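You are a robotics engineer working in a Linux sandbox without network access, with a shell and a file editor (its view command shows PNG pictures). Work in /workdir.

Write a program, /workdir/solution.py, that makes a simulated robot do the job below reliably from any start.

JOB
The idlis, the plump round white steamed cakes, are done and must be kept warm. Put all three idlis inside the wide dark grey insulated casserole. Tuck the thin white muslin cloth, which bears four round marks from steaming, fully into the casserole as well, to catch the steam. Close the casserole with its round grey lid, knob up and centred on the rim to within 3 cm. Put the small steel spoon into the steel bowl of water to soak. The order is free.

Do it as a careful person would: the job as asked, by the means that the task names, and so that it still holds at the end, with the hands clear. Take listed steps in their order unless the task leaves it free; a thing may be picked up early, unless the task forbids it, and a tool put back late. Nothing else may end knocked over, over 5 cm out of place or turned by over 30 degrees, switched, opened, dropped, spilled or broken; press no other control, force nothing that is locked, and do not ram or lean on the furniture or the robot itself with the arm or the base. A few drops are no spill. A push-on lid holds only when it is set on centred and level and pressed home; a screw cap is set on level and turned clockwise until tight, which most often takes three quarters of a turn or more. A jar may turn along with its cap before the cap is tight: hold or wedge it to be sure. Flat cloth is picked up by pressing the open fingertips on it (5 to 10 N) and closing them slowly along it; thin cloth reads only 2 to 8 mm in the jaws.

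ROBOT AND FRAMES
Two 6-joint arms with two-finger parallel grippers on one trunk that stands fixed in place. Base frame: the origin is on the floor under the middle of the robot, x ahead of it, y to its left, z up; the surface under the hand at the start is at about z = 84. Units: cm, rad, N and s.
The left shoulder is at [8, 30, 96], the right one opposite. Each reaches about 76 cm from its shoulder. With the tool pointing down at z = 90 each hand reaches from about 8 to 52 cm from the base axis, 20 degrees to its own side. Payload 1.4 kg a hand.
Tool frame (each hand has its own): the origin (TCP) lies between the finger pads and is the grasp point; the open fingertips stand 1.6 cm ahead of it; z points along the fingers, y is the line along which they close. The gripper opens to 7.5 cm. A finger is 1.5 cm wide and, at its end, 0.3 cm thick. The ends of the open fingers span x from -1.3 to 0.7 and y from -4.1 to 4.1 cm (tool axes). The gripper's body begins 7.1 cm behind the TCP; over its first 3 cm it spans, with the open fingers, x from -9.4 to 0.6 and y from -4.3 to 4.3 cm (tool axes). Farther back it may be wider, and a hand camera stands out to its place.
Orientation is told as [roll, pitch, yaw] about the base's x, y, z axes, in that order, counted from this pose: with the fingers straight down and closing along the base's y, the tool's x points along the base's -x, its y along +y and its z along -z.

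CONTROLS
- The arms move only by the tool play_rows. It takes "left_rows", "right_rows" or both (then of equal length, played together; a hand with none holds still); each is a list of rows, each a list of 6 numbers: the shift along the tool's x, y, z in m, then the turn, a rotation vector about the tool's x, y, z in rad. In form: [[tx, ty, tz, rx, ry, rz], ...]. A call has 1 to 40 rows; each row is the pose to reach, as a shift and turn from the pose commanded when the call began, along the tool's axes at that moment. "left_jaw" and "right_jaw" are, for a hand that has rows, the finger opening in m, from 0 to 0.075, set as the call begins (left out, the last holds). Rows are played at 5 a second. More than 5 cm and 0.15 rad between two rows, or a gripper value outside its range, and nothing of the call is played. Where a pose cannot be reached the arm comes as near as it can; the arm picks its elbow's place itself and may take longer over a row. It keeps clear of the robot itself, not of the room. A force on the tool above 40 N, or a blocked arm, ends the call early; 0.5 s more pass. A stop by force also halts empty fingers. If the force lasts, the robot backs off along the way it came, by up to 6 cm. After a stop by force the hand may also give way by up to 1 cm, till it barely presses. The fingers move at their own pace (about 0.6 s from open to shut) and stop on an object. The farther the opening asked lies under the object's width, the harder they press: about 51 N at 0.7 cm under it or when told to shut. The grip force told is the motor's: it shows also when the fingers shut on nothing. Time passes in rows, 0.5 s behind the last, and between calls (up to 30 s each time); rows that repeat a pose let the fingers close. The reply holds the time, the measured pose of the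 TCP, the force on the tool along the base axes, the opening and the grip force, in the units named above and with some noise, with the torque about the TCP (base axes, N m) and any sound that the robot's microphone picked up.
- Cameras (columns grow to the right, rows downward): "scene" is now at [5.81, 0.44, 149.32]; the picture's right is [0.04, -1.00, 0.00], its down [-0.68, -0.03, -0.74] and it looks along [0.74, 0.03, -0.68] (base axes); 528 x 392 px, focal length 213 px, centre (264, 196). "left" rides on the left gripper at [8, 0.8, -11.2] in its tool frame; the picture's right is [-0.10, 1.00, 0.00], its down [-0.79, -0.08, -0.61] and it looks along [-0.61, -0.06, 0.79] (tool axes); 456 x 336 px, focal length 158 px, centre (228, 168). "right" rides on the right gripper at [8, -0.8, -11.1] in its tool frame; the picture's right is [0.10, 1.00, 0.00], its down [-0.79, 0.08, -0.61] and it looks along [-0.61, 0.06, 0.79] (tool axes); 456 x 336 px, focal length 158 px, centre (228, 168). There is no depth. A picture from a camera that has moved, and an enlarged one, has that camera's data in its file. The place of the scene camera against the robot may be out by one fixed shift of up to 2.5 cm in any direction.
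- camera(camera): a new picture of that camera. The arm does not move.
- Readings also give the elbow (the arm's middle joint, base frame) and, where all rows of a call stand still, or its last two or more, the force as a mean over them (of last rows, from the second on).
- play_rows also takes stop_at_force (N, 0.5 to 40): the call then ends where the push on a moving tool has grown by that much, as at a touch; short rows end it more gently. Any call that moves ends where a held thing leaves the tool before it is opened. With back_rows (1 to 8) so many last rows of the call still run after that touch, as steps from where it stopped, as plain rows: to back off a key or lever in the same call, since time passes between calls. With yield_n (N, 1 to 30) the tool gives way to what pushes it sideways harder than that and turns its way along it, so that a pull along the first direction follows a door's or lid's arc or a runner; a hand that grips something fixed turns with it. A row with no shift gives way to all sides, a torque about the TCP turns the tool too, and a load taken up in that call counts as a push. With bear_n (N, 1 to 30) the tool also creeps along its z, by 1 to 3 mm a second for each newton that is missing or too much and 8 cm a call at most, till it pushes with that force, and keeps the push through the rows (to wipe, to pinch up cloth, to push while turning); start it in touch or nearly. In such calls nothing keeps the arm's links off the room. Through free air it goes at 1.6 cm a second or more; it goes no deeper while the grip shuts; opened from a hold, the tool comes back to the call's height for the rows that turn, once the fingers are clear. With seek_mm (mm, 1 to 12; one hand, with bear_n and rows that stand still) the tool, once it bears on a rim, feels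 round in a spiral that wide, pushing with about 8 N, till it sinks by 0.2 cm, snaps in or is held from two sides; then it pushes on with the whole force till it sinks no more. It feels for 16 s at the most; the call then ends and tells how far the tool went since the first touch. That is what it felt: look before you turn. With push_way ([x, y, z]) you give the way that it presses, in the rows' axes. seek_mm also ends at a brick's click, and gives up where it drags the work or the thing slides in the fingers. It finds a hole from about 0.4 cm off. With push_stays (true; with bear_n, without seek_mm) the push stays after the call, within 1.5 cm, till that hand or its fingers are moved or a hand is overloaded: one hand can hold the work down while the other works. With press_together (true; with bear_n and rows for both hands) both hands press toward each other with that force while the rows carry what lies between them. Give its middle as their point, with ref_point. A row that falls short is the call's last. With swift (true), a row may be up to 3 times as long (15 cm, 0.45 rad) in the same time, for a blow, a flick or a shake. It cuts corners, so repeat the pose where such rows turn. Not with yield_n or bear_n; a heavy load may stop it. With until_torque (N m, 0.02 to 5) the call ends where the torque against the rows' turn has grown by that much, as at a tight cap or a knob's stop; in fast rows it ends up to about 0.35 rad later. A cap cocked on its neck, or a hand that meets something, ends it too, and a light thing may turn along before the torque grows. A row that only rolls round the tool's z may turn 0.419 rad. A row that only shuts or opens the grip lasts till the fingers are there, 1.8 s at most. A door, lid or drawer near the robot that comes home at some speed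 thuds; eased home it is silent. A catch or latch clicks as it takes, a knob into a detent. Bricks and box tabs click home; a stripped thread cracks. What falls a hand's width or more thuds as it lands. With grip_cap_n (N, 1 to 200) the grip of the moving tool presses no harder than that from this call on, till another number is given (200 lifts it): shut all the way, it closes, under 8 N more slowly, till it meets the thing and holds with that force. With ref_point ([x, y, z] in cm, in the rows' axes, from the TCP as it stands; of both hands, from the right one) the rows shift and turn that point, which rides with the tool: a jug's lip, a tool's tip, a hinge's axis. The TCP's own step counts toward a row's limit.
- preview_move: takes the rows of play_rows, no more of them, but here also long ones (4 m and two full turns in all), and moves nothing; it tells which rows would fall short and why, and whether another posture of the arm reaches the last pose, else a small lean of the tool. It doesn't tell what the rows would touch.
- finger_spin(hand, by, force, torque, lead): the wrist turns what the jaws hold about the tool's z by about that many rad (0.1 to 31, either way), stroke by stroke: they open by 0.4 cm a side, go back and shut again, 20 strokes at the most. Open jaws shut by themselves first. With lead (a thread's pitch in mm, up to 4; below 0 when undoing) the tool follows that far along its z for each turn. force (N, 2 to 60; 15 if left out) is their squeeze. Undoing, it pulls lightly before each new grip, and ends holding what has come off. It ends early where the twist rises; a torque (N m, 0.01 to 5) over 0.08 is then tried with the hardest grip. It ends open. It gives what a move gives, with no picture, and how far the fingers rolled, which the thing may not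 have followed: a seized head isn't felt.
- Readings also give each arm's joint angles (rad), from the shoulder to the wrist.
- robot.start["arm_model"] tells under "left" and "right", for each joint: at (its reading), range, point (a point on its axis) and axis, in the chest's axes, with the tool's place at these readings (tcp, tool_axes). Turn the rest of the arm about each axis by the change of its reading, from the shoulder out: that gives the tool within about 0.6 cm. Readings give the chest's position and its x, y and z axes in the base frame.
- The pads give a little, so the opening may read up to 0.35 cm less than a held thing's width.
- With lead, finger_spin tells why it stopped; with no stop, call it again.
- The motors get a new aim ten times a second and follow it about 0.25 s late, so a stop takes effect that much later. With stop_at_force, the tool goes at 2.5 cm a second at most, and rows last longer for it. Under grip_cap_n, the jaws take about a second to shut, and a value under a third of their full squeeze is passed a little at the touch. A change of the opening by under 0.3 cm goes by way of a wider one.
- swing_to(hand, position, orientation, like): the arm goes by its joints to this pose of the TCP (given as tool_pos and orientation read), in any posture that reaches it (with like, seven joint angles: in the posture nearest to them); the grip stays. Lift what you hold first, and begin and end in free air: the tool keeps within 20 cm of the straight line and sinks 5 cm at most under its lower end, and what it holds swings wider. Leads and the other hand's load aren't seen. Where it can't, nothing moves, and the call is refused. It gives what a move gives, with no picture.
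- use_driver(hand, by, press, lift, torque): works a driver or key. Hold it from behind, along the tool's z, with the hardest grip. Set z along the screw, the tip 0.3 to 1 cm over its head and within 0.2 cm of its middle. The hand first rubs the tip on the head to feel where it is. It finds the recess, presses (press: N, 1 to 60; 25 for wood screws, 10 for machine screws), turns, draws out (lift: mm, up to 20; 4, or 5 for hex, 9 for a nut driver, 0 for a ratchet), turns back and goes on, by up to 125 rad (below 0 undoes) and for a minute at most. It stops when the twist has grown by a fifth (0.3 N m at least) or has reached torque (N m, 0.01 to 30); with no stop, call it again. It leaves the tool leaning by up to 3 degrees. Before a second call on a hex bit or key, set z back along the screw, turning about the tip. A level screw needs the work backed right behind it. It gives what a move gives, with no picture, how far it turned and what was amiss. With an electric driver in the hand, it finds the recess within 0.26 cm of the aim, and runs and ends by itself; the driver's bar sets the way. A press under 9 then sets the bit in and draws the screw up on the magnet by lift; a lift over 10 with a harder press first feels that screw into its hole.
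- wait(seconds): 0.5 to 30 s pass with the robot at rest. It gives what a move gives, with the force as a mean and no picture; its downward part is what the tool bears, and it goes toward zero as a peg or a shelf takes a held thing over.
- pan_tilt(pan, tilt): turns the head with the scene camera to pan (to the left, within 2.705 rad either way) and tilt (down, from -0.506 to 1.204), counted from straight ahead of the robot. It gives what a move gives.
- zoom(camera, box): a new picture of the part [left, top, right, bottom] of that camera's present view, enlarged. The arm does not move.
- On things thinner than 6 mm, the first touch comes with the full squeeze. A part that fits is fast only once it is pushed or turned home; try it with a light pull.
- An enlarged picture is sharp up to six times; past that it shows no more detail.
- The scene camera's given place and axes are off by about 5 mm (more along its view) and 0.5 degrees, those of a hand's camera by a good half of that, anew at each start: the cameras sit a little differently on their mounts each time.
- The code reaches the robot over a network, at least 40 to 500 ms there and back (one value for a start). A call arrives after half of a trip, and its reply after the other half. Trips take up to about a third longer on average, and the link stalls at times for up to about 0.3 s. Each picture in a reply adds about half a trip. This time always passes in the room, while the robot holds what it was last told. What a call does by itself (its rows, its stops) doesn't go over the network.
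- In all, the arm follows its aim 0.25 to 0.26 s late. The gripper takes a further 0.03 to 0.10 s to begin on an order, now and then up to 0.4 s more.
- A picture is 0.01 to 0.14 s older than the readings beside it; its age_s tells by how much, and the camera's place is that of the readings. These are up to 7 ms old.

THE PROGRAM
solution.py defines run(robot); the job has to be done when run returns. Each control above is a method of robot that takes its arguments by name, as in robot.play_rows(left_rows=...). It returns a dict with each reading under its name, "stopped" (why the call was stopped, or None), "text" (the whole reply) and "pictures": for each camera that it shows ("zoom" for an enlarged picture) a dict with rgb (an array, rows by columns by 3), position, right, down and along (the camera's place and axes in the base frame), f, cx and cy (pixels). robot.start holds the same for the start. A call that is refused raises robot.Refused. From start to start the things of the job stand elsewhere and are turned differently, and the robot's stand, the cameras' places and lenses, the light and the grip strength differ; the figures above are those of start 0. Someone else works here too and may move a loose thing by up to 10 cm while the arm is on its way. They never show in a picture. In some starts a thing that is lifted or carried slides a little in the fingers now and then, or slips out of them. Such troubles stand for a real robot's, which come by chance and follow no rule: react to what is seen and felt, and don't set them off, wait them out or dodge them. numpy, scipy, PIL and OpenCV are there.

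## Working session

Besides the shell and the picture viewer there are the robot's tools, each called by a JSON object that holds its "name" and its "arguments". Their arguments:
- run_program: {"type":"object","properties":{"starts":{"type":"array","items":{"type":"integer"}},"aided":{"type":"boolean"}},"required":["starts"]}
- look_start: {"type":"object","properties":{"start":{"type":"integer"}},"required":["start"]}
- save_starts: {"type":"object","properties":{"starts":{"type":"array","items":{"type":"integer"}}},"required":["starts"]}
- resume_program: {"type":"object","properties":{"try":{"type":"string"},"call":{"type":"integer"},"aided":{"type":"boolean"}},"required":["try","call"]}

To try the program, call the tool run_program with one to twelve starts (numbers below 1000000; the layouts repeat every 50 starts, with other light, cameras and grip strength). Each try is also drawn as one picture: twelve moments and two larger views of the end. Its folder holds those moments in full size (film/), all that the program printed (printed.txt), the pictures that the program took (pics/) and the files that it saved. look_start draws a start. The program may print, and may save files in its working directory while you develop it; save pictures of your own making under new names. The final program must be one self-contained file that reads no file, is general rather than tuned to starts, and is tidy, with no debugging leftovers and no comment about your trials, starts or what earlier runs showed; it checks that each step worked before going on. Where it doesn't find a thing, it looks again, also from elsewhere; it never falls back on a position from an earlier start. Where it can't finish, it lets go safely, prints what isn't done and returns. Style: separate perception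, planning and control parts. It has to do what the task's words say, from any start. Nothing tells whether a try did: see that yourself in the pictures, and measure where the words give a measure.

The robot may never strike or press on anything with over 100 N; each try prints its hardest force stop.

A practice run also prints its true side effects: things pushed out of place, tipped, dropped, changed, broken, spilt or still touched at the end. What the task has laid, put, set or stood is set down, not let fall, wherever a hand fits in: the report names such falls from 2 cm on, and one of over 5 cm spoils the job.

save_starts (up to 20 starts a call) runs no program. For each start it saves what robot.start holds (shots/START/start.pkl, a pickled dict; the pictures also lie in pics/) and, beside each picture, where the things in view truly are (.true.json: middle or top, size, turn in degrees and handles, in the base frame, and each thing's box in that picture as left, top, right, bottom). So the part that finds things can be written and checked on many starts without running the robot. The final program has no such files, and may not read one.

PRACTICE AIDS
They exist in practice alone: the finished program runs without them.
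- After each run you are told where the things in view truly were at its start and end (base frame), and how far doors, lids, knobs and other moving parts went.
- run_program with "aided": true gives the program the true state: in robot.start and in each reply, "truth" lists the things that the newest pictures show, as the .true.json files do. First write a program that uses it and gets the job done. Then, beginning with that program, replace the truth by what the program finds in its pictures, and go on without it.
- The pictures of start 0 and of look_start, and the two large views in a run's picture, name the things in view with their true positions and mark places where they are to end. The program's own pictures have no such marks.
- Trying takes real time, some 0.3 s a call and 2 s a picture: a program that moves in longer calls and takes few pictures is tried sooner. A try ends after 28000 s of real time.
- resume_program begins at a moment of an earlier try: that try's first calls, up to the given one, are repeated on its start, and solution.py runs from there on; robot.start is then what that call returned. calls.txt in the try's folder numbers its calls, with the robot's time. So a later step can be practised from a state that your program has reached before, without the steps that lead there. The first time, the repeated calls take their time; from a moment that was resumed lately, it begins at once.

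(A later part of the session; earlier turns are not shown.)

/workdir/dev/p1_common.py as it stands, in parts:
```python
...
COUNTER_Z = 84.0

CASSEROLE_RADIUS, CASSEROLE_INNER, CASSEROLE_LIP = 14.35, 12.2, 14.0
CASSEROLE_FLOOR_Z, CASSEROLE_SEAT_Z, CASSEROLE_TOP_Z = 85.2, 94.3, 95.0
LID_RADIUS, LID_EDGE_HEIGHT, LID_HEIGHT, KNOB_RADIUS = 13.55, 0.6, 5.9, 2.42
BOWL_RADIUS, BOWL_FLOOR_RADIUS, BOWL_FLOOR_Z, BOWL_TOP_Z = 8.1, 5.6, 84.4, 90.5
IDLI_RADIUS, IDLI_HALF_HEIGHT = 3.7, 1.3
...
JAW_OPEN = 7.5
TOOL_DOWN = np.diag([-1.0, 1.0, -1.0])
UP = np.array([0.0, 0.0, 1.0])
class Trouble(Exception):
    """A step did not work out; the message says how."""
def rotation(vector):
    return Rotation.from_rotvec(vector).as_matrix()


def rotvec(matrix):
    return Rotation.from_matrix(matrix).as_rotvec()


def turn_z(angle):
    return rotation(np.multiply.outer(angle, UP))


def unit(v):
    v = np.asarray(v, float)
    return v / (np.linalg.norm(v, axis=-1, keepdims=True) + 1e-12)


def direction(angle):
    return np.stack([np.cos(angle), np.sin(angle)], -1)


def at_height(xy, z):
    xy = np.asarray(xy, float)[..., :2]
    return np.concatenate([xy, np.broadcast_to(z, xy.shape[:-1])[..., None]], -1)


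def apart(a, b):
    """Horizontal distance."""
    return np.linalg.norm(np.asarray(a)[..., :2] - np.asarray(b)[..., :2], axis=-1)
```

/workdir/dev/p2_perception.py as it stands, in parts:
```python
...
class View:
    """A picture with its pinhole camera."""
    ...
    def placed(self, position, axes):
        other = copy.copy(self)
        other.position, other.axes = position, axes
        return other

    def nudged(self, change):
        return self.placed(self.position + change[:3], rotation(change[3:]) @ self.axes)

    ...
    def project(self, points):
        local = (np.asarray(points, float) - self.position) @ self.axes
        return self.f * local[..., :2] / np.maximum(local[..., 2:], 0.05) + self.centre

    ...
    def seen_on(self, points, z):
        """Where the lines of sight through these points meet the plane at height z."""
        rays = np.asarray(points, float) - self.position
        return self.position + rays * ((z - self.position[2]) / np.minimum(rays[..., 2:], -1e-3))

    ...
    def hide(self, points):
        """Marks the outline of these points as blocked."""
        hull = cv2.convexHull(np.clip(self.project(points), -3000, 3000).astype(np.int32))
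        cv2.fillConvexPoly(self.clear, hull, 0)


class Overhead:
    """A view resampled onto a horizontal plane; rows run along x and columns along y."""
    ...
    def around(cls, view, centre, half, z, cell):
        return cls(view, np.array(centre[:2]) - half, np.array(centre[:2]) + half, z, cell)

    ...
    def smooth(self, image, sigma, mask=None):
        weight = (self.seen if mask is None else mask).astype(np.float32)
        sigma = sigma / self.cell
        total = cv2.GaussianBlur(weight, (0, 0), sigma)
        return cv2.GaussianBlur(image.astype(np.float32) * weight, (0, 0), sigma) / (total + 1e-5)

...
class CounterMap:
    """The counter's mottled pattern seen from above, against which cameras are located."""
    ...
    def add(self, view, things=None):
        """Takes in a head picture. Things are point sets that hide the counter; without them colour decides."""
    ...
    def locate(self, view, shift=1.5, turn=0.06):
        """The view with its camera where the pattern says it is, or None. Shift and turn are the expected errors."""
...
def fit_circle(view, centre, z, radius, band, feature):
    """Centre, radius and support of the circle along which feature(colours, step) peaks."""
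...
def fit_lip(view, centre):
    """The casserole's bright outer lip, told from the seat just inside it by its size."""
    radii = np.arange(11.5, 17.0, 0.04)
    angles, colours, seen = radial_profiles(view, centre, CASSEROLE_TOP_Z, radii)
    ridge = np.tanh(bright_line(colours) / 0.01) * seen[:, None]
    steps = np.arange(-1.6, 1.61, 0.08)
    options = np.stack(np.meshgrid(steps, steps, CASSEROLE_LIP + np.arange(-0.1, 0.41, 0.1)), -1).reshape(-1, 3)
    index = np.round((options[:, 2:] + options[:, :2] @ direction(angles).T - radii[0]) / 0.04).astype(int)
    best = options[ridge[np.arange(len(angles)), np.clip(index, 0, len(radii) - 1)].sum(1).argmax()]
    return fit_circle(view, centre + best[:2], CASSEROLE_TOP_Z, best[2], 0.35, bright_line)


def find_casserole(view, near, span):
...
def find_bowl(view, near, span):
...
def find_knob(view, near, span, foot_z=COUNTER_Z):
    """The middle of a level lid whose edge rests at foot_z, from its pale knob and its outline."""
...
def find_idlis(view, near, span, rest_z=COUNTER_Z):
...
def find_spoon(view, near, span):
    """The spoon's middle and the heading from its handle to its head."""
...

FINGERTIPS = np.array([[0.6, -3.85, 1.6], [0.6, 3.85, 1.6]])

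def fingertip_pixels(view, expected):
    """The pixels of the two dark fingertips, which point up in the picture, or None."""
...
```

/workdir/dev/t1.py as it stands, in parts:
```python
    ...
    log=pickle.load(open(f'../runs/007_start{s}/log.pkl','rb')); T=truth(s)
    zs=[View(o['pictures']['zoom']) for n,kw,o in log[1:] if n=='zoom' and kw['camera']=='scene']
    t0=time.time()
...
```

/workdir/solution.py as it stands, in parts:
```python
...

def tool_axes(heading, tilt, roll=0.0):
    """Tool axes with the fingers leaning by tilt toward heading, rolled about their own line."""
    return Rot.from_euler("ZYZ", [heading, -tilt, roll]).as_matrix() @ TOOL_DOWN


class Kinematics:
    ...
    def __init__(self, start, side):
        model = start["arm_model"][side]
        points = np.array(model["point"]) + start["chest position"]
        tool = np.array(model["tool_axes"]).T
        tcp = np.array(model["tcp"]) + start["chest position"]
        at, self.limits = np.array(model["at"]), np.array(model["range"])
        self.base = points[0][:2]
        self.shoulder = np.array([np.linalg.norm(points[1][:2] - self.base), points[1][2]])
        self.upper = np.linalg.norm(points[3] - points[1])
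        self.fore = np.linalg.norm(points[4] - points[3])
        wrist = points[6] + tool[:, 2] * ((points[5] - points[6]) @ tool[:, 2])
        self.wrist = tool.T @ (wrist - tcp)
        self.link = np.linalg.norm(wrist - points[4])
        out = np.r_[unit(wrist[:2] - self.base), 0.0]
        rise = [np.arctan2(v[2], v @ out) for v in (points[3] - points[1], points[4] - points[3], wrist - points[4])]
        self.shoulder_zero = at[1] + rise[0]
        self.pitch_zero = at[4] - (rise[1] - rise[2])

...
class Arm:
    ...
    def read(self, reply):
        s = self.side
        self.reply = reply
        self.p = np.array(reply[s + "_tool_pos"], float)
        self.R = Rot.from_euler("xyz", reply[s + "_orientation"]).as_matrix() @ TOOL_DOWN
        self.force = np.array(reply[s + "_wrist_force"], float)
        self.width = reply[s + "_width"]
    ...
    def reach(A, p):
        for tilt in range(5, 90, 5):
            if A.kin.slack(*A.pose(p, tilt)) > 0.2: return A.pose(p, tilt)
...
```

```bash
cd /workdir/dev; sed -i 's/14.35, 12.2, 14.0/14.35, 12.2, 13.93/; s/13.55, 0.6, 5.9/13.55, 1.05, 5.9/' p1_common.py
python3 - <<'E'
s=open('p2_perception.py').read()
s=s.replace("FINGERTIPS = np.array([[0.6, -3.85, 1.6], [0.6, 3.85, 1.6]])","FINGERTIPS = np.array([[0.55, -3.98, 1.6], [0.55, 3.98, 1.6]])")
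s=s.replace("np.arange(-0.1, 0.41, 0.1)","np.arange(-0.1, 0.51, 0.1)")
s+='''

def mount_shift(view):
    """How far the hand camera sits from its told place; the view is in tool axes with the jaws open."""
    pixels = fingertip_pixels(view, view.project(FINGERTIPS))
    if pixels is None:
        return None
    fit = least_squares(lambda d: (view.placed(view.position + d, view.axes).project(FINGERTIPS) - pixels).ravel(),
                        np.zeros(3))
    return fit.x if np.linalg.norm(fit.x) < 1.0 and np.abs(fit.fun).max() < view.f / 120 else None


def height_error(rings):
    """How much too high the head camera is told to be, from (view, z, true radius, measured radius) of rings."""
    errors = [(view.position[2] - z) * (1 - true / measured) for view, z, true, measured in rings]
    return float(np.clip(np.average(errors, weights=[ring[2] for ring in rings]), -3.0, 3.0))


def cylinder(centre, radius, low, high):
    """Points on the two rims of an upright cylinder."""
    ring = np.asarray(centre)[:2] + radius * direction(np.linspace(0, 2 * np.pi, 24, endpoint=False))
    return np.r_[at_height(ring, low), at_height(ring, high)]


def find_cloth(view, near, span, others, z=COUNTER_Z + 0.3, least=40.0):
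    """Points covering the largest pale patch near a place. Others are point sets to leave out."""
    top = Overhead.around(view, near, span + 14, z, 0.25)
    free = np.uint8(top.seen)
    for points in others:
        index = (view.seen_on(points, z)[:, 1::-1] - top.origin[::-1]) / top.cell
        cv2.fillConvexPoly(free, cv2.convexHull(np.clip(index, -3000, 3000).astype(np.int32)), 0)
    free = free > 0
    if free.sum() < 500:
        return None
    light = top.smooth(top.light, 0.2)
    log = np.log(top.rgb + 6.0)
    blue = top.smooth(log[..., 2] - log[..., 0], 0.4)
    dark = free & (light < np.percentile(light[free], 40))
    pale = free & (light > np.median(light[dark]) + 0.75) & (blue > np.median(blue[dark]) - 0.15)
    labels, count = ndimage.label(ndimage.binary_opening(ndimage.binary_fill_holes(pale), iterations=2))
    best = None
    for label in range(1, count + 1):
        patch = labels == label
        points = top.points[patch][:, :2]
        if len(points) * top.cell ** 2 < least or apart(points.mean(0), near) > span:
            continue
        border = ndimage.binary_dilation(patch, iterations=5) & ~ndimage.binary_dilation(patch, iterations=2) & free
        step = np.median(light[patch]) - np.median(light[border]) if border.any() else 0.0
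        DEBUG.append(('cloth', points.mean(0).round(1), len(points) * top.cell ** 2, round(step, 2), np.percentile(blue[patch], [25, 75]).round(2)))
        if step > 0.55 and (best is None or len(points) > len(best)):
            best = points
    return best
'''
open('p2_perception.py','w').write(s)
E
cat > p3_planning.py <<'E'


# --------------------------------------------------------------------------- planning

def tool_axes(heading, tilt, roll=0.0, swing=0.0):
    """Fingers leaning by tilt toward heading and by swing to its left, then rolled about their own line."""
    heading, tilt, roll, swing = np.broadcast_arrays(heading, tilt, roll, swing)
    lean = rotation(np.multiply.outer(-tilt, [0.0, 1.0, 0.0])) @ rotation(np.multiply.outer(swing, [1.0, 0.0, 0.0]))
    return turn_z(heading) @ lean @ turn_z(roll) @ TOOL_DOWN


def wrist_angles(heading, axes):
    """Tilt, roll and swing of tool axes: the inverse of tool_axes."""
    local = turn_z(-np.asarray(heading)) @ axes @ TOOL_DOWN
    tilt = np.arctan2(-local[..., 0, 2], local[..., 2, 2])
    swing = np.arcsin(np.clip(-local[..., 1, 2], -1, 1))
    return tilt, np.arctan2(local[..., 1, 0], local[..., 1, 1]), swing


def transform(position, axes, points):
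    """Tool points in the base frame, for one pose or an array of poses."""
    return np.asarray(position)[..., None, :] + np.asarray(points) @ np.swapaxes(axes, -1, -2)


def combinations(*ranges):
    return [grid.ravel() for grid in np.meshgrid(*ranges, indexing="ij")]


class Reach:
    """What one arm can reach, and how its true pose differs from the pose that its motors tell."""

    def __init__(self, start, side):
        model = start["arm_model"][side]
        points = np.array(model["point"]) + start["chest position"]
        tool = np.array(model["tool_axes"]).T
        at, self.limits = np.array(model["at"]), np.array(model["range"])
        self.base = points[0][:2]
        self.shoulder = np.array([apart(points[1], self.base), points[1][2]])
        wrist = points[6] + tool[:, 2] * ((points[5] - points[6]) @ tool[:, 2])
        self.wrist = tool.T @ (wrist - model["tcp"] - start["chest position"])
        links = np.array([points[3] - points[1], points[4] - points[3], wrist - points[4]])
        self.upper, self.fore, self.link = np.linalg.norm(links, axis=1)
        rise = np.arctan2(links[:, 2], links[:, :2] @ unit(wrist[:2] - self.base))
        self.shoulder_zero, self.pitch_zero = at[1] + rise[0], at[4] - rise[1] + rise[2]
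        self.offset, self.lean = np.zeros(3), np.eye(3)

    def heading(self, position):
        d = np.asarray(position)[..., :2] - self.base
        return np.arctan2(d[..., 1], d[..., 0])

    def radius(self, position):
        return apart(position, self.base)

    def place(self, heading, radius, z):
        return at_height(self.base + np.asarray(radius)[..., None] * direction(heading), z)

    def learn(self, told, true):
        frame = turn_z(self.heading(told[0]))
        self.offset, self.lean = true[0] - told[0], frame.T @ true[1] @ told[1].T @ frame

    def to_true(self, position, axes):
        frame = turn_z(self.heading(position))
        return position + self.offset, frame @ self.lean @ np.swapaxes(frame, -1, -2) @ axes

    def to_told(self, position, axes):
        frame = turn_z(self.heading(position - self.offset))
        return position - self.offset, frame @ self.lean.T @ np.swapaxes(frame, -1, -2) @ axes

    def slack(self, position, axes):
        """How far the joint nearest to a stop is from it at a true pose; below 0 the pose is out of reach."""
        position, axes = self.to_told(position, axes)
        wrist = position + axes @ self.wrist
        tilt, roll, swing = wrist_angles(self.heading(wrist), axes)
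        out = self.radius(wrist) - self.link * np.sin(tilt) - self.shoulder[0]
        up = wrist[..., 2] + self.link * np.cos(tilt) - self.shoulder[1]
        span = np.hypot(out, up)
        bend = np.arccos(np.clip((span ** 2 - self.upper ** 2 - self.fore ** 2) / (2 * self.upper * self.fore), -1, 1))
        upper = np.arctan2(up, out) + np.arctan2(self.fore * np.sin(bend), self.upper + self.fore * np.cos(bend))
        pitch = self.pitch_zero + upper - bend - tilt + np.pi / 2
        return np.min([0.12 * (self.upper + self.fore - 0.25 - span), 2.5 - bend, 1.3 - np.abs(swing),
                       self.shoulder_zero - upper - self.limits[1][0], self.limits[4][1] - np.abs(pitch),
                       self.limits[6][1] - np.abs(roll)], axis=0)

    def least_tilt(self, position, tilt=0.0, roll=0.0, swing=0.0, slack=0.06):
        """For each position, the least tilt from the given one upward at which it is within reach."""
        position = np.atleast_2d(position)
        tilts = np.broadcast_to(tilt, len(position))[:, None] + np.radians(np.arange(0, 76, 2.0))
        parts = [np.repeat(np.broadcast_to(v, len(position)), tilts.shape[1]) for v in (self.heading(position), roll, swing)]
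        axes = tool_axes(parts[0], tilts.ravel(), parts[1], parts[2])
        room = np.minimum(self.slack(np.repeat(position, tilts.shape[1], axis=0), axes), slack).reshape(tilts.shape)
        return tilts[np.arange(len(position)), room.argmax(1)]

    def upright(self, position, tilt=0.0, roll=0.0, slack=0.12):
        """The pose at this position with the fingers as steep as they can be."""
        position = np.asarray(position, float)
        return position, tool_axes(self.heading(position), self.least_tilt(position, tilt, roll, 0.0, slack)[0], roll)


def hand_spheres(opening):
    """Spheres (x, y, z, radius in tool axes) that cover the hand. The first TIPS of them are the fingertips."""
    half = opening / 2
    finger = [(-0.3, 0.15, 1.1, 0.5), (-0.4, 0.2, 0.0, 0.7), (-0.3, 0.5, -1.6, 0.9), (-2.2, 0.4, -1.6, 0.8),
              (-0.4, 1.0, -3.2, 1.1), (-4.0, 0.8, -3.2, 1.0), (-0.5, 1.3, -5.0, 1.2), (-3.2, 1.3, -5.0, 1.2),
              (-6.0, 1.3, -5.0, 1.2), (-8.6, 1.3, -5.0, 1.2), (-0.5, 1.3, -6.6, 1.2), (-8.4, 1.3, -6.6, 1.2)]
    spheres = [(x, side * (half + y), z, r) for x, y, z, r in finger for side in (-1, 1)]
    spheres += [(x, y, -8.3, 1.7) for x in (-7.8, -4.4, -1.0) for y in (-2.8, 0.0, 2.8)]
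    spheres += [(-4.4, 0, -12.0, 3.4), (-4.4, 0, -16.6, 4.6), (-4.4, 0, -24.0, 5.0)]
    spheres += [(1.0, 0, -12.0, 0.9), (3.0, 0, -12.0, 0.9), (5.0, 0, -12.0, 0.9), (6.5, 0, -12.0, 0.9), (8.5, 0, -12.0, 1.8)]
    return np.array(spheres, float)


TIPS = 4
TIP_CORNERS = np.array([[-1.0, 0.0, 1.6], [0.65, 0.0, 1.6]])


def lowest_tip(axes, opening):
    """How far below the TCP the lowest corner of the fingertips is."""
    corners = np.r_[TIP_CORNERS + [0, opening / 2 + 0.2, 0], TIP_CORNERS - [0, opening / 2 + 0.2, 0]]
    return -(axes[..., 2, :] @ corners.T).min(-1)


class Obstacles:
    """The counter and upright tubes standing on it: (centre, inner radius, outer radius, top)."""

    def __init__(self, tubes):
        self.tubes = tubes

    def distance(self, points, counter=True):
        nearest = points[..., 2] - COUNTER_Z if counter else np.full(points.shape[:-1], np.inf)
        for centre, inner, outer, top in self.tubes:
            radial = apart(points, centre)
            across = np.maximum(inner - radial, radial - outer) if inner > 0 else radial - outer
            above = points[..., 2] - top
            outside = np.hypot(np.maximum(across, 0), np.maximum(above, 0))
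            nearest = np.minimum(nearest, outside + np.minimum(np.maximum(across, above), 0))
        return nearest

    def clearance(self, position, axes, spheres):
        return (self.distance(transform(position, axes, spheres[:, :3])) - spheres[:, 3]).min(-1)

    def working_clearance(self, position, axes, opening):
        """Like clearance for the bare hand, but the fingertips may touch what they stand on."""
        spheres = hand_spheres(opening)
        walls = Obstacles([tube for tube in self.tubes if tube[3] > CASSEROLE_FLOOR_Z])
        tips = walls.distance(transform(position, axes, spheres[:TIPS, :3]), counter=False) - spheres[:TIPS, 3]
        return np.minimum(tips.min(-1), self.clearance(position, axes, spheres[TIPS:]))


def sweep(reach, start, goal, height, pull=0.0, level=False):
    """A path that rises to a height, swings about the shoulder, drawn in by pull, and sinks to the goal.

    The fingers tilt outward as far as reach demands, unless level is set.
    """
    ends = np.array([start[0], goal[0]])
    headings, radii = reach.heading(ends), reach.radius(ends)
    angles = np.array([wrist_angles(h, pose[1]) for h, pose in zip(headings, (start, goal))])
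    rises = np.maximum(height - ends[:, 2], 0.0)
    count = int(max(apart(*ends) / 1.5, np.abs(angles[1] - angles[0]).max() / 0.06, 2)) + 1
    up, down = (np.linspace(0, 1, int(rise) + 2)[:-1] for rise in rises)
    share = np.r_[np.zeros(len(up)), np.linspace(0, 1, count), np.ones(len(down))]
    tops = ends[:, 2] + rises
    z = np.r_[ends[0, 2] + up * rises[0], np.linspace(*tops, count), ends[1, 2] + down[::-1] * rises[1]]
    heading = headings[0] + share * (headings[1] - headings[0])
    positions = reach.place(heading, radii[0] + share * (radii[1] - radii[0]) - pull * np.sin(np.pi * share), z)
    tilt, roll, swing = (angles[0] + share[:, None] * (angles[1] - angles[0])).T
    if not level:
        extra = reach.least_tilt(positions, tilt, roll, swing, 0.04) - tilt
        extra = ndimage.uniform_filter1d(ndimage.maximum_filter1d(extra, 3, mode="nearest"), 3, mode="nearest")
        extra[[0, -1]] = 0.0
        tilt = tilt + extra
    return positions, tool_axes(heading, tilt, roll, swing)


def plan_path(reach, obstacles, start, goal, spheres, margin=2.0, lowest=0.0, level=False):
    """The lowest sweep from start to goal that keeps the spheres off the obstacles."""
    ends = [obstacles.clearance(*pose, spheres) for pose in (start, goal)]
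    floor = max(start[0][2], goal[0][2], lowest)
    best = None
    for extra in (0, 2, 4, 6, 9, 12, 15, 18, 22):
        for pull in (0, 6, 14):
            positions, axes = sweep(reach, start, goal, floor + extra, pull, level)
            wanted = np.minimum.reduce([np.full(len(positions), margin)] + [
                end + 0.12 * np.linalg.norm(positions - pose[0], axis=1) - 0.3 for end, pose in zip(ends, (start, goal))])
            lack = max((wanted - obstacles.clearance(positions, axes, spheres)).max(), 0.0)
            lack += 20 * max(-reach.slack(positions, axes)[1:-1].min(), 0.0)
            if lack == 0:
                return positions, axes
            if best is None or lack < best[0]:
                best = lack, positions, axes
    DEBUG.append(('path lack', best[0]))
    if best[0] > 0.7 * margin:
        raise Trouble("there is no free path for the hand")
    return best[1:]


def shortfall(value, wanted):
    return np.maximum(wanted - value, 0.0)


def cheapest(cost, usable, what):
    if not usable.any():
        raise Trouble(f"the hand finds no way to {what}")
    return np.where(usable, cost, np.inf).argmin()


IDLI_HOVER = 3.4


def idli_pinch(idli, axes):
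    """TCP positions at which open fingers with these axes stand evenly on either side of an idli, and its width there."""
    across = unit(axes[..., :2, 1])
    spread = (idli.outline - idli.centre) @ np.swapaxes(np.atleast_2d(across), -1, -2)
    low, high = spread.min(0).reshape(across.shape[:-1]), spread.max(0).reshape(across.shape[:-1])
    z = COUNTER_Z + 0.3 + lowest_tip(axes, JAW_OPEN)
    depth = (COUNTER_Z + IDLI_HALF_HEIGHT - z + 0.45 * axes[..., 2, 0]) / axes[..., 2, 2]
    pad = -0.45 * axes[..., :2, 0] + depth[..., None] * axes[..., :2, 2]
    return at_height(idli.centre + across * ((low + high) / 2)[..., None] - pad, z), high - low


def plan_idli_grasp(reach, obstacles, idli, tried=()):
    """A grasp across the narrow side of an idli, away from the closing directions already tried."""
    heading, tilt = combinations(np.radians(np.arange(0, 360, 5)), np.radians(np.arange(-20, 46, 2.5)))
    axes = tool_axes(heading, tilt)
    positions, width = idli_pinch(idli, axes)
    slack = np.minimum(reach.slack(positions, axes), reach.slack(positions + IDLI_HOVER * UP, axes))
    room = np.minimum.reduce([obstacles.working_clearance(positions + lift * UP, axes, JAW_OPEN) for lift in (0, 2, 4)])
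    _, roll, swing = wrist_angles(reach.heading(positions), axes)
    cost = (4 * shortfall(7.0, width) + 6 * shortfall(7.3, width) + 2 * tilt ** 2 + 0.25 * np.abs(roll)
            + 6 * shortfall(slack, 0.15) + 1.5 * shortfall(room, 1.5) ** 2)
    for earlier in tried:
        cost += 1.5 * np.exp(-(np.sin(heading - earlier) / 0.25) ** 2)
    best = cheapest(cost, (slack > 0.01) & (room > 0.2), "grasp an idli")
    DEBUG.append(('idli grasp', 'w', width[best].round(2), 'min', width.min().round(2), 'tilt', np.degrees(tilt[best]).round(), 'roll', np.degrees(roll[best]).round(), 'slack', slack[best].round(2), 'room', room[best].round(1)))
    return positions[best], axes[best]


@dataclass
class Held:
    """A flat thing in the fingers: its middle and its upward normal in tool axes."""
    middle: np.ndarray
    normal: np.ndarray

    def disc(self, radius, thickness):
        first = unit(np.cross(self.normal, [0.0, 1.0, 0.0]))
        ring = direction(np.linspace(0, 2 * np.pi, 16, endpoint=False)) @ np.array([first, np.cross(self.normal, first)])
        return np.c_[self.middle + (radius - thickness) * ring, np.full(16, thickness)]


def plan_idli_setdown(reach, obstacles, casserole, held, taken, remaining):
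    """A pose that sets the held idli on the casserole's floor and leaves room for the remaining ones."""
    turn, bearing, out, tilt, swing = combinations(
        np.radians(np.arange(-110, 111, 10)), np.radians(np.arange(0, 360, 15)), [0.0, 3.0, 5.0, 6.5],
        np.radians([-5, 0, 5, 10, 15, 20, 25]), np.radians([-10, 0, 10]))
    spots = casserole + out[:, None] * direction(bearing + reach.heading(casserole))
    axes = tool_axes(reach.heading(spots), tilt, turn, swing)
    slope = np.arccos(np.clip(axes[:, 2] @ held.normal, -1, 1))
    lift = np.hypot(IDLI_HALF_HEIGHT * np.cos(slope), IDLI_RADIUS * np.sin(slope))
    positions = at_height(spots, CASSEROLE_FLOOR_Z + lift) - axes @ held.middle
    positions[:, 2] = np.maximum(positions[:, 2], CASSEROLE_FLOOR_Z + 0.2 + lowest_tip(axes, JAW_OPEN))
    slack = reach.slack(positions, axes)
    keep = (slack > 0.02) & (slope < 0.8)
    spots, axes, slope, positions, slack, out = (v[keep] for v in (spots, axes, slope, positions, slack, out))
    room = np.minimum.reduce([obstacles.working_clearance(positions + rise * UP, axes, JAW_OPEN) for rise in (0, 3)])
    cost = 3 * slope ** 2 + 6 * shortfall(slack, 0.12) + 2 * shortfall(room, 1.6) ** 2
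    for other in taken:
        cost += 0.6 * shortfall(apart(spots, other), 8.8) ** 2
    if remaining:
        cost += 0.3 * shortfall(out, 5.0)
        cost += 0.03 * remaining * np.abs(reach.radius(spots) - reach.radius(casserole) - 2.0)
    best = cheapest(cost, room > 0.3, "set an idli down in the casserole")
    DEBUG.append(('idli put', (spots[best] - casserole).round(1), 'slope', np.degrees(slope[best]).round(), np.degrees(wrist_angles(reach.heading(positions[best]), axes[best])).round(), 'slack', slack[best].round(2), 'room', room[best].round(1), 'cost', cost[best].round(2)))
    return positions[best], axes[best]
E
cat > p4_control.py <<'E'


# --------------------------------------------------------------------------- control

class Head:
    """The head camera, giving enlarged pictures that are located on the counter map."""

    def __init__(self, robot, counter):
        self.robot, self.counter = robot, counter
        self.wide = View(robot.start["pictures"]["scene"])
        self.aimed_at = None
        self.shift = np.zeros(3)

    def picture(self, centre, span):
        """A picture that is span high about a place on the counter, with the camera where it is told to be."""
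        line = at_height(centre, COUNTER_Z + 2) - [3.0, 0.0, 148.0]
        if self.aimed_at is None or apart(self.aimed_at, centre) > 1:
            self.robot.pan_tilt(pan=float(np.arctan2(line[1], line[0])),
                                tilt=float(np.clip(np.arctan2(-line[2], np.hypot(*line[:2])), 0.2, 1.2)))
            self.aimed_at = np.array(centre[:2])
        rows, columns = self.wide.rgb.shape[:2]
        share = min(span * self.wide.f / np.linalg.norm(line) / rows, 1.0)
        half = np.array([columns, rows]) * share / 2
        box = np.round(np.r_[np.array([columns, rows]) / 2 - half, np.array([columns, rows]) / 2 + half])
        view = View(self.robot.zoom(camera="scene", box=[int(v) for v in box])["pictures"]["zoom"])
        return view.nudged(np.r_[self.shift, 0, 0, 0])

    def look(self, centre, span=50.0):
        view = self.picture(centre, span)
        located = self.counter.locate(view, 0.8, 0.012)
        DEBUG.append(('head', getattr(self.counter, 'debug', None), located is not None))
        return located or view


class Arm:
    """One arm, commanded in true poses."""

    def __init__(self, robot, side, counter):
        self.robot, self.side, self.counter = robot, side, counter
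        self.reach = Reach(robot.start, side)
        self.read(robot.start)
        self.aim = self.told
        camera = View(robot.start["pictures"][side])
        self.mount = self.told[1].T @ (camera.position - self.told[0]), self.told[1].T @ camera.axes
        self.mount_shift = np.zeros(3)

    def read(self, reply):
        side = self.side
        axes = Rotation.from_euler("xyz", reply[side + "_orientation"]).as_matrix() @ TOOL_DOWN
        self.told = np.array(reply[side + "_tool_pos"], float), axes
        self.force = np.array(reply[side + "_wrist_force"], float)
        self.opening = float(reply[side + "_width"])
        self.stopped = reply.get("stopped")

    @property
    def pose(self):
        return self.reach.to_true(*self.told)

    def play(self, positions, axes, jaw=None, **options):
        """Plays told poses as rows, and keeps track of the pose that the arm then aims at."""
        origin, frame = self.aim
        rows = np.c_[(positions - origin) @ frame / 100, rotvec(frame.T @ axes)]
        options[self.side + "_rows"] = rows.tolist()
        if jaw is not None:
            options[self.side + "_jaw"] = float(np.clip(jaw, 0, JAW_OPEN)) / 100
        self.read(self.robot.play_rows(**options))
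        DEBUG.append(('  play', self.side[0], len(rows), self.pose[0].round(2), 'lag', (self.told[0] - positions[-1]).round(2), 'F', self.force, 'w', self.opening, self.stopped or ''))
        if self.stopped or "bear_n" in options:
            self.aim = self.told
            return
        lag, twist = positions[-1] - self.told[0], rotvec(axes[-1] @ self.told[1].T)
        self.aim = self.told[0] + np.clip(lag, -1.0, 1.0), rotation(np.clip(twist, -0.03, 0.03)) @ self.told[1]

    def follow(self, positions, axes, step=3.0, jaw=None, relative=False, hold=1, **options):
        """Moves smoothly through true poses. With relative, the arm's present lag behind its aim is carried along."""
        positions, axes = self.reach.to_told(np.atleast_2d(positions), np.reshape(axes, (-1, 3, 3)))
        if relative:
            positions, axes = positions + self.aim[0] - self.told[0], self.aim[1] @ self.told[1].T @ axes
        positions, axes = np.r_[[self.aim[0]], positions], np.r_[[self.aim[1]], axes]
        turns = rotvec(axes[1:] @ np.swapaxes(axes[:-1], 1, 2))
        lengths = np.maximum(np.linalg.norm(np.diff(positions, axis=0), axis=1) / step,
                             np.linalg.norm(turns, axis=1) / min(0.045 * step, 0.11))
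        clock = np.r_[0, np.cumsum(lengths + 1e-6)]
        count = int(np.ceil(1.25 * clock[-1]))
        share = np.arange(1, count + 1) / count
        index = np.interp((share - np.sin(2 * np.pi * share) * 0.035) * clock[-1], clock, np.arange(len(clock)))
        index = np.r_[index, np.repeat(index[-1], hold)]
        leg = np.minimum(index.astype(int), len(turns) - 1)
        part = (index - leg)[:, None]
        row_positions = positions[leg] + part * (positions[leg + 1] - positions[leg])
        row_axes = rotation(part * turns[leg]) @ axes[leg]
        for rows in np.array_split(np.arange(len(index)), int(np.ceil(len(index) / 38))):
            self.play(row_positions[rows], row_axes[rows], jaw, **options)
            if self.stopped:
                return False
            jaw = None
        return True

    def shift(self, change, step=1.5, **options):
        position, axes = self.pose
        return self.follow(position + change, axes, step, relative=True, **options)

    def settle(self, position, axes, within=0.2):
        """Corrects what friction and sag have left between the hand and a pose."""
        for _ in range(3):
            if np.linalg.norm(self.pose[0] - position) < within and np.linalg.norm(rotvec(axes @ self.pose[1].T)) < 0.02:
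                return
            self.follow(position, axes, 1.5, relative=True)

    def jaws(self, opening, force=None, rows=3):
        options = {} if force is None else {"grip_cap_n": force}
        self.play(np.repeat([self.aim[0]], rows, 0), np.repeat([self.aim[1]], rows, 0), opening, **options)

    def calibrate_camera(self):
        """Finds the camera's true place on the hand from the open fingertips, seen against the floor."""
        view = View(self.robot.zoom(camera=self.side, box=[152, 100, 304, 212])["pictures"]["zoom"])
        shift = mount_shift(view.placed(*self.mount))
        DEBUG.append(('mount', self.side, shift))
        if shift is not None:
            self.mount_shift = shift
        return shift is not None

    def look(self, locate=True):
        """A picture from the hand, with its true camera. Updates what is known of the hand's true pose."""
        view = View(self.robot.camera(camera=self.side)["pictures"][self.side])
        told_axes = view.axes @ self.mount[1].T
        told = view.position - told_axes @ self.mount[0], told_axes
        place = self.mount[0] + self.mount_shift
        on_hand = view.placed(place, self.mount[1])
        for part in hand_outline(self.opening):
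            on_hand.hide(part)
        position, axes = self.reach.to_true(*told)
        view = view.placed(position + axes @ place, axes @ self.mount[1])
        located = self.counter.locate(view) if locate else None
        self.located = located is not None
        if located is None:
            DEBUG.append(('look', 'not located', locate and getattr(self.counter, 'debug', None)))
            return view
        axes = located.axes @ self.mount[1].T
        self.reach.learn(told, (located.position - axes @ place, axes))
        DEBUG.append(('look', self.side[0], self.counter.debug, 'at', self.pose[0].round(2), 'off', self.reach.offset.round(2), 'lean', np.degrees(rotvec(self.reach.lean)).round(1)))
        return located
E
cat >> p2_perception.py <<'E'


def hand_outline(opening):
    """Point sets in tool axes whose outlines cover the hand in its own camera's picture."""
    half = opening / 2
    finger = np.array([[0.8, -0.1, 1.8], [0.8, 0.5, 1.8], [-1.2, -0.1, 1.8], [0.8, -0.1, -7.0], [0.8, 2.7, -4.0],
                       [0.8, 2.7, -7.0], [-9.8, -0.1, -3.9], [-9.8, 2.7, -3.9]]) + [0, half, 0]
    body = np.array([[x, y, z] for x in (-9.8, 0.9) for y in (-6.4, 6.4) for z in (-4.6, -16.0)])
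    return finger, finger * [1, -1, 1], body
E
cat > p5_task.py <<'E'


# --------------------------------------------------------------------------- the job

class Job:
    def __init__(self, robot):
        self.counter = CounterMap()
        self.head = Head(robot, self.counter)
        self.left, self.right = (Arm(robot, side, self.counter) for side in ("left", "right"))
        self.casserole = self.lid = self.bowl = self.spoon = self.cloth = None
        self.idlis, self.stowed = [], []

    def obstacles(self, without=None):
        tubes = [(idli.centre, 0, apart(idli.outline, idli.centre).max(), COUNTER_Z + 2 * IDLI_HALF_HEIGHT)
                 for idli in self.idlis if idli is not without]
        if self.casserole is not None:
            tubes += [(self.casserole, CASSEROLE_INNER, CASSEROLE_RADIUS, CASSEROLE_TOP_Z),
                      (self.casserole, 0, CASSEROLE_RADIUS, CASSEROLE_FLOOR_Z)]
            tubes += [(self.casserole + spot, 0, IDLI_RADIUS - 0.6, CASSEROLE_FLOOR_Z + 2 * IDLI_HALF_HEIGHT) for spot in self.stowed]
        if self.lid is not None and without != "lid":
            tubes += [(self.lid, 0, LID_RADIUS, COUNTER_Z + 1.8), (self.lid, 0, 9.0, COUNTER_Z + 3.2),
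                      (self.lid, 0, KNOB_RADIUS, COUNTER_Z + LID_HEIGHT)]
        if self.bowl is not None:
            tubes.append((self.bowl, BOWL_RADIUS - 1.0, BOWL_RADIUS, BOWL_TOP_Z))
        return Obstacles(tubes)

    def travel(self, arm, goal, load=None, step=3.0, jaw=None, without=None, **options):
        spheres = hand_spheres(max(arm.opening, jaw or 0))
        if load is not None:
            spheres = np.r_[spheres, load]
        path = plan_path(arm.reach, self.obstacles(without), arm.pose, goal, spheres, **options)
        if not arm.follow(path[0][1:], path[1][1:], step, jaw):
            raise Trouble(f"the {arm.side} arm was stopped on its way")

    def park(self, arm, heading=1.8):
        position = arm.reach.place(heading if arm is self.left else -heading, 25.0, 102.0)
        self.travel(arm, arm.reach.upright(position, 0.25), step=4.0, lowest=102.0, jaw=JAW_OPEN)

    def prepare(self):
        for arm in (self.right, self.left):
            self.park(arm)
            if not arm.calibrate_camera():
                self.park(arm, 2.1)
                arm.calibrate_camera()
        self.survey()

    def survey(self):
        """Maps the counter, corrects the head camera's height by the known sizes of things, and finds them."""
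        views = [self.head.picture((58, 2), 56)]
        self.counter.add(views[0])
        for centre, span in (((57, 32), 52), ((56, -30), 48), ((55, -70), 52)):
            views.append(self.head.look(centre, span))
            self.counter.add(views[-1])
        middle, left, right, far = views
        casserole, bowl, lid = find_casserole(right, (53, -25), 28), find_bowl(left, (66, 20), 28), find_knob(far, (55, -58), 28)
        rings = []
        if casserole is not None:
            rings.append((right, CASSEROLE_TOP_Z, CASSEROLE_LIP, fit_lip(right, casserole)[1]))
        if bowl is not None:
            rings.append((left, BOWL_TOP_Z, BOWL_RADIUS, fit_circle(left, bowl, BOWL_TOP_Z, BOWL_RADIUS, 0.5, darkening)[1]))
        if lid is not None:
            z = COUNTER_Z + LID_EDGE_HEIGHT
            rings.append((far, z, LID_RADIUS, fit_circle(far, lid, z, LID_RADIUS, 0.8, greening)[1]))
        error = height_error(rings) if rings else 0.0
        DEBUG.append(('height error', round(error, 2), [round(height_error([r]), 2) for r in rings]))
        foot = at_height(middle.position, COUNTER_Z)
        scale = 1 - error / (middle.position[2] - COUNTER_Z)
        self.head.shift = np.array([0.0, 0.0, -error])
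        middle, left, right, far = views = [v.placed(foot + scale * (v.position - foot), v.axes) for v in views]
        self.casserole, self.bowl = find_casserole(right, (53, -25), 28), find_bowl(left, (66, 20), 28)
        self.lid, self.spoon = find_knob(far, (55, -58), 28), find_spoon(left, (50, 28), 26)
        self.idlis = find_idlis(middle, (50, 0), 26)
        self.cloth = find_cloth(far, (52, -80), 28, self.solids())
        things = self.solids()
        if self.cloth is not None:
            things.append(at_height(self.cloth, COUNTER_Z + 0.5))
        self.counter.__init__()
        for view in views:
            self.counter.add(view, things)
        DEBUG.append(('survey', 'cas', self.casserole, 'lid', self.lid, 'bowl', self.bowl, self.spoon, [i.centre for i in self.idlis]))

    def solids(self):
        """Point sets around the known things that stand up from the counter."""
        shapes = [(self.casserole, CASSEROLE_RADIUS + 0.3, CASSEROLE_TOP_Z), (self.lid, LID_RADIUS + 0.2, COUNTER_Z + 1.4),
                  (self.bowl, BOWL_RADIUS + 0.3, BOWL_TOP_Z)]
        shapes += [(idli.centre, IDLI_RADIUS + 0.5, COUNTER_Z + 2) for idli in self.idlis]
        return [cylinder(centre, radius, COUNTER_Z, top) for centre, radius, top in shapes if centre is not None]

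    def spot_idli(self, view, idli, span=13.0):
        """Updates an idli from a picture, and tells how far it has moved."""
        others = [other for other in self.idlis if other is not idli]
        seen = [found for found in find_idlis(view, idli.centre, span)
                if all(apart(found.centre, other.centre) > 3.5 for other in others)]
        if not seen:
            raise Trouble("an idli is not where it was seen")
        found = min(seen, key=lambda f: apart(f.centre, idli.centre))
        moved = apart(found.centre, idli.centre)
        idli.centre, idli.outline = found.centre, found.outline
        return moved

    def pick_idli(self, idli, tried):
        arm = self.right
        grasp = plan_idli_grasp(arm.reach, self.obstacles(idli), idli, tried)
        self.travel(arm, (grasp[0] + IDLI_HOVER * UP - 3 * grasp[1][:, 2], grasp[1]), jaw=JAW_OPEN)
        self.spot_idli(arm.look(), idli)
        position, axes = plan_idli_grasp(arm.reach, self.obstacles(idli), idli, tried)
        self.travel(arm, (position + IDLI_HOVER * UP, axes), step=2.0, without=idli, margin=1.0)
        for _ in range(5):
            self.spot_idli(arm.look(), idli)
            axes = arm.pose[1]
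            position, width = idli_pinch(idli, axes)
            miss = position + IDLI_HOVER * UP - arm.pose[0]
            DEBUG.append(('idli miss', (miss @ axes).round(2), 'width', width.round(2), idli.centre))
            if abs(miss @ axes[:, 1]) < 0.12 and np.linalg.norm(miss) < 0.8:
                break
            arm.shift(miss)
        arm.follow(position, axes, 0.6, relative=True)
        arm.look()
        arm.jaws(0.0, force=8.0, rows=6)
        arm.look(False)
        position, axes = arm.pose
        held = Held(axes.T @ (at_height(idli.centre, COUNTER_Z + IDLI_HALF_HEIGHT) - position), axes.T @ UP)
        held.middle[1] = 0.0
        arm.shift(3 * UP, 1.0)
        arm.look(False)
        return held

    def stow_idli(self, idli):
        arm = self.right
        held = self.pick_idli(idli, [])
        self.idlis = [other for other in self.idlis if other is not idli]
        taken = [self.casserole + spot for spot in self.stowed]
        goal = plan_idli_setdown(arm.reach, self.obstacles(), self.casserole, held, taken, len(self.idlis))
        self.travel(arm, (goal[0] + 1.5 * UP, goal[1]), held.disc(IDLI_RADIUS + 0.3, IDLI_HALF_HEIGHT), step=2.0)
        arm.look(False)
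        arm.follow(*goal, 0.6, relative=True)
        self.stowed.append((goal[0] + goal[1] @ held.middle)[:2] - self.casserole)
        arm.jaws(JAW_OPEN, force=200)
        arm.shift(3.5 * UP, 1.0)
        arm.look(False)
E
cat > dbg.py <<'E'


import pickle, time, traceback
np.set_printoptions(suppress=True, precision=2, linewidth=250)
class _Debug:
    lines = []
    def append(self, item):
        self.lines.append(' '.join(('%.2f' % x if isinstance(x, float) else str(x)) for x in item).replace('np.int64', '').replace('np.float64', ''))
DEBUG = _Debug()
class Logged:
    def __init__(self, robot):
        self.r = robot; self.start = robot.start; self.Refused = robot.Refused; self.log = [('start', {}, robot.start)]; self.last = {}
    def __getattr__(self, name):
        f = getattr(self.r, name)
        def g(**kw):
            out = f(**kw)
            self.log.append((name, kw, out))
            if name != 'pan_tilt': DEBUG.lines.append('#%d' % (len(self.log) - 1) + (' pic' if out.get('pictures') else '') + ' ')
            for k, t in enumerate(out.get('truth') or []):
                if 'centre' in t and t['name'] in ('idli', 'muslin cloth', 'casserole lid', 'spoon', 'insulated casserole', 'water bowl'):
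                    seen = self.last.setdefault(t['name'], [])
                    if not any(np.abs(np.array(c) - t['centre']).max() < 0.25 for c in seen[-6:]):
                        seen.append(t['centre']); DEBUG.lines.append('TRUE %s %s %s' % (t['name'], t['centre'], [t.get('yaw'), t.get('tilt')] if 'yaw' in t else t.get('top_z')))
            if 'thud' in out['text'] or 'sound' in out['text']: DEBUG.lines.append('SOUND ' + ' | '.join(l for l in out['text'].split('\n') if 'thud' in l or 'sound' in l))
            return out
        return g
_run = run
def run(robot):
    robot = Logged(robot)
    try: _run(robot)
    except Exception:
        DEBUG.lines.append(traceback.format_exc()); print(traceback.format_exc()[-600:])
    finally:
        for n, kw, o in robot.log:
            o.pop('text', None)
        pickle.dump(robot.log, open('log.pkl', 'wb'))
        open('debug.txt', 'w').write('\n'.join(DEBUG.lines).replace(' \n', ' '))
E
cat > main_x.py <<'E'


def run(robot):
    job = Job(robot)
    job.prepare()
    for idli in sorted(job.idlis, key=lambda i: i.centre[0]):
        job.stow_idli(idli)
    job.park(job.right)
    job.head.look(job.casserole, 40)
E
cat > build.sh <<'E'
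#!/bin/bash
cd /workdir/dev; cat p1_common.py p2_perception.py p3_planning.py p4_control.py p5_task.py ${1:-p6_main.py} dbg.py > ../solution.py; python3 -m py_compile ../solution.py
E
chmod +x build.sh; ./build.sh main_x.py
cat > t3.py <<'E'
exec(open('t1.py').read().split("if __name__")[0]); exec(open('p3_planning.py').read())
d=pickle.load(open('../shots/0/start.pkl','rb')); r=Reach(d,'right')
A=tool_axes(0.3,0.4,1.0,0.2); print(wrist_angles(0.3,A),A[:,2])
for z in (85.5,100):
  print([ (t,max([x for x in range(15,80) if r.slack(np.array([6.+x,-30,z]),tool_axes(0.,np.radians(t)))>0])) for t in (0,20,40,60)])
E
python3 t3.py
```

```text
(np.float64(0.39999999999999997), np.float64(1.0), np.float64(0.19999999999999996)) [ 0.31  0.3  -0.9 ]
[(0, 47), (20, 55), (40, 64), (60, 71)]
[(0, 35), (20, 49), (40, 58), (60, 67)]
```

{"name": "run_program", "arguments": {"starts": [1], "aided": true}}

```text
start 1: the program ran to its end; ended at 195 s after 81 calls; force stops 0; side effects: none; picture: runs/008_start1/film.png
truly, at the start (base frame, cm): idli middle [45.0, -5.2, 85.3]; casserole top [53.0, -27.0, 85.2], turned -90.0 degrees; idli middle [57.0, -4.9, 85.3]; idli middle [50.8, 6.1, 85.3]; muslin cloth middle [52.9, -82.7, 84.3]; casserole lid middle [53.0, -57.0, 86.9], turned -90.0 degrees; casserole rim top [53.0, -27.0, 94.3], turned -90.0 degrees; spoon middle [46.2, 27.4, 84.9], turned -82.0 degrees; water bowl top [72.5, 16.7, 84.4], turned 74.0 degrees; insulated casserole middle [53.0, -27.0, 89.5], turned -90.0 degrees; top drawer middle [61.2, 27.5, 71.5], slid to 0.0 (shut 0.0, open 46.5); water bowl middle [72.5, 16.7, 87.2], turned 74.0 degrees; small idli plate middle [84.6, -17.1, 86.2], turned -90.0 degrees; second drawer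 middle [61.2, 27.5, 57.2], slid to 0.0 (shut 0.0, open 46.5); left steelware cupboard door middle [41.8, -27.6, 44.8], turned to 0.0 degrees (shut 0.0, open 108.0)
truly, at the end (base frame, cm): idli middle [54.6, -20.2, 86.5]; casserole top [53.0, -27.0, 85.2], turned -90.0 degrees; idli middle [46.2, -27.0, 86.5]; idli middle [53.7, -32.3, 86.5]; muslin cloth middle [52.9, -82.7, 84.3]; casserole lid middle [53.0, -57.0, 86.9], turned -90.0 degrees; casserole rim top [53.0, -27.0, 94.3], turned -90.0 degrees; spoon middle [46.2, 27.4, 84.9], turned -82.0 degrees; water bowl top [72.5, 16.7, 84.4], turned 74.0 degrees
truly, parts that move: top drawer slides from 0 (shut) to 465 (open) mm: 0 at the start, 0 to 0 on the way, 0 at the end; second drawer slides from 0 (shut) to 465 (open) mm: 0 at the start, 0 to 0 on the way, 0 at the end; left steelware cupboard door turns from 0 (shut) to 108 (open) degrees: 0 at the start, 0 to 0 on the way, 0 at the end
```

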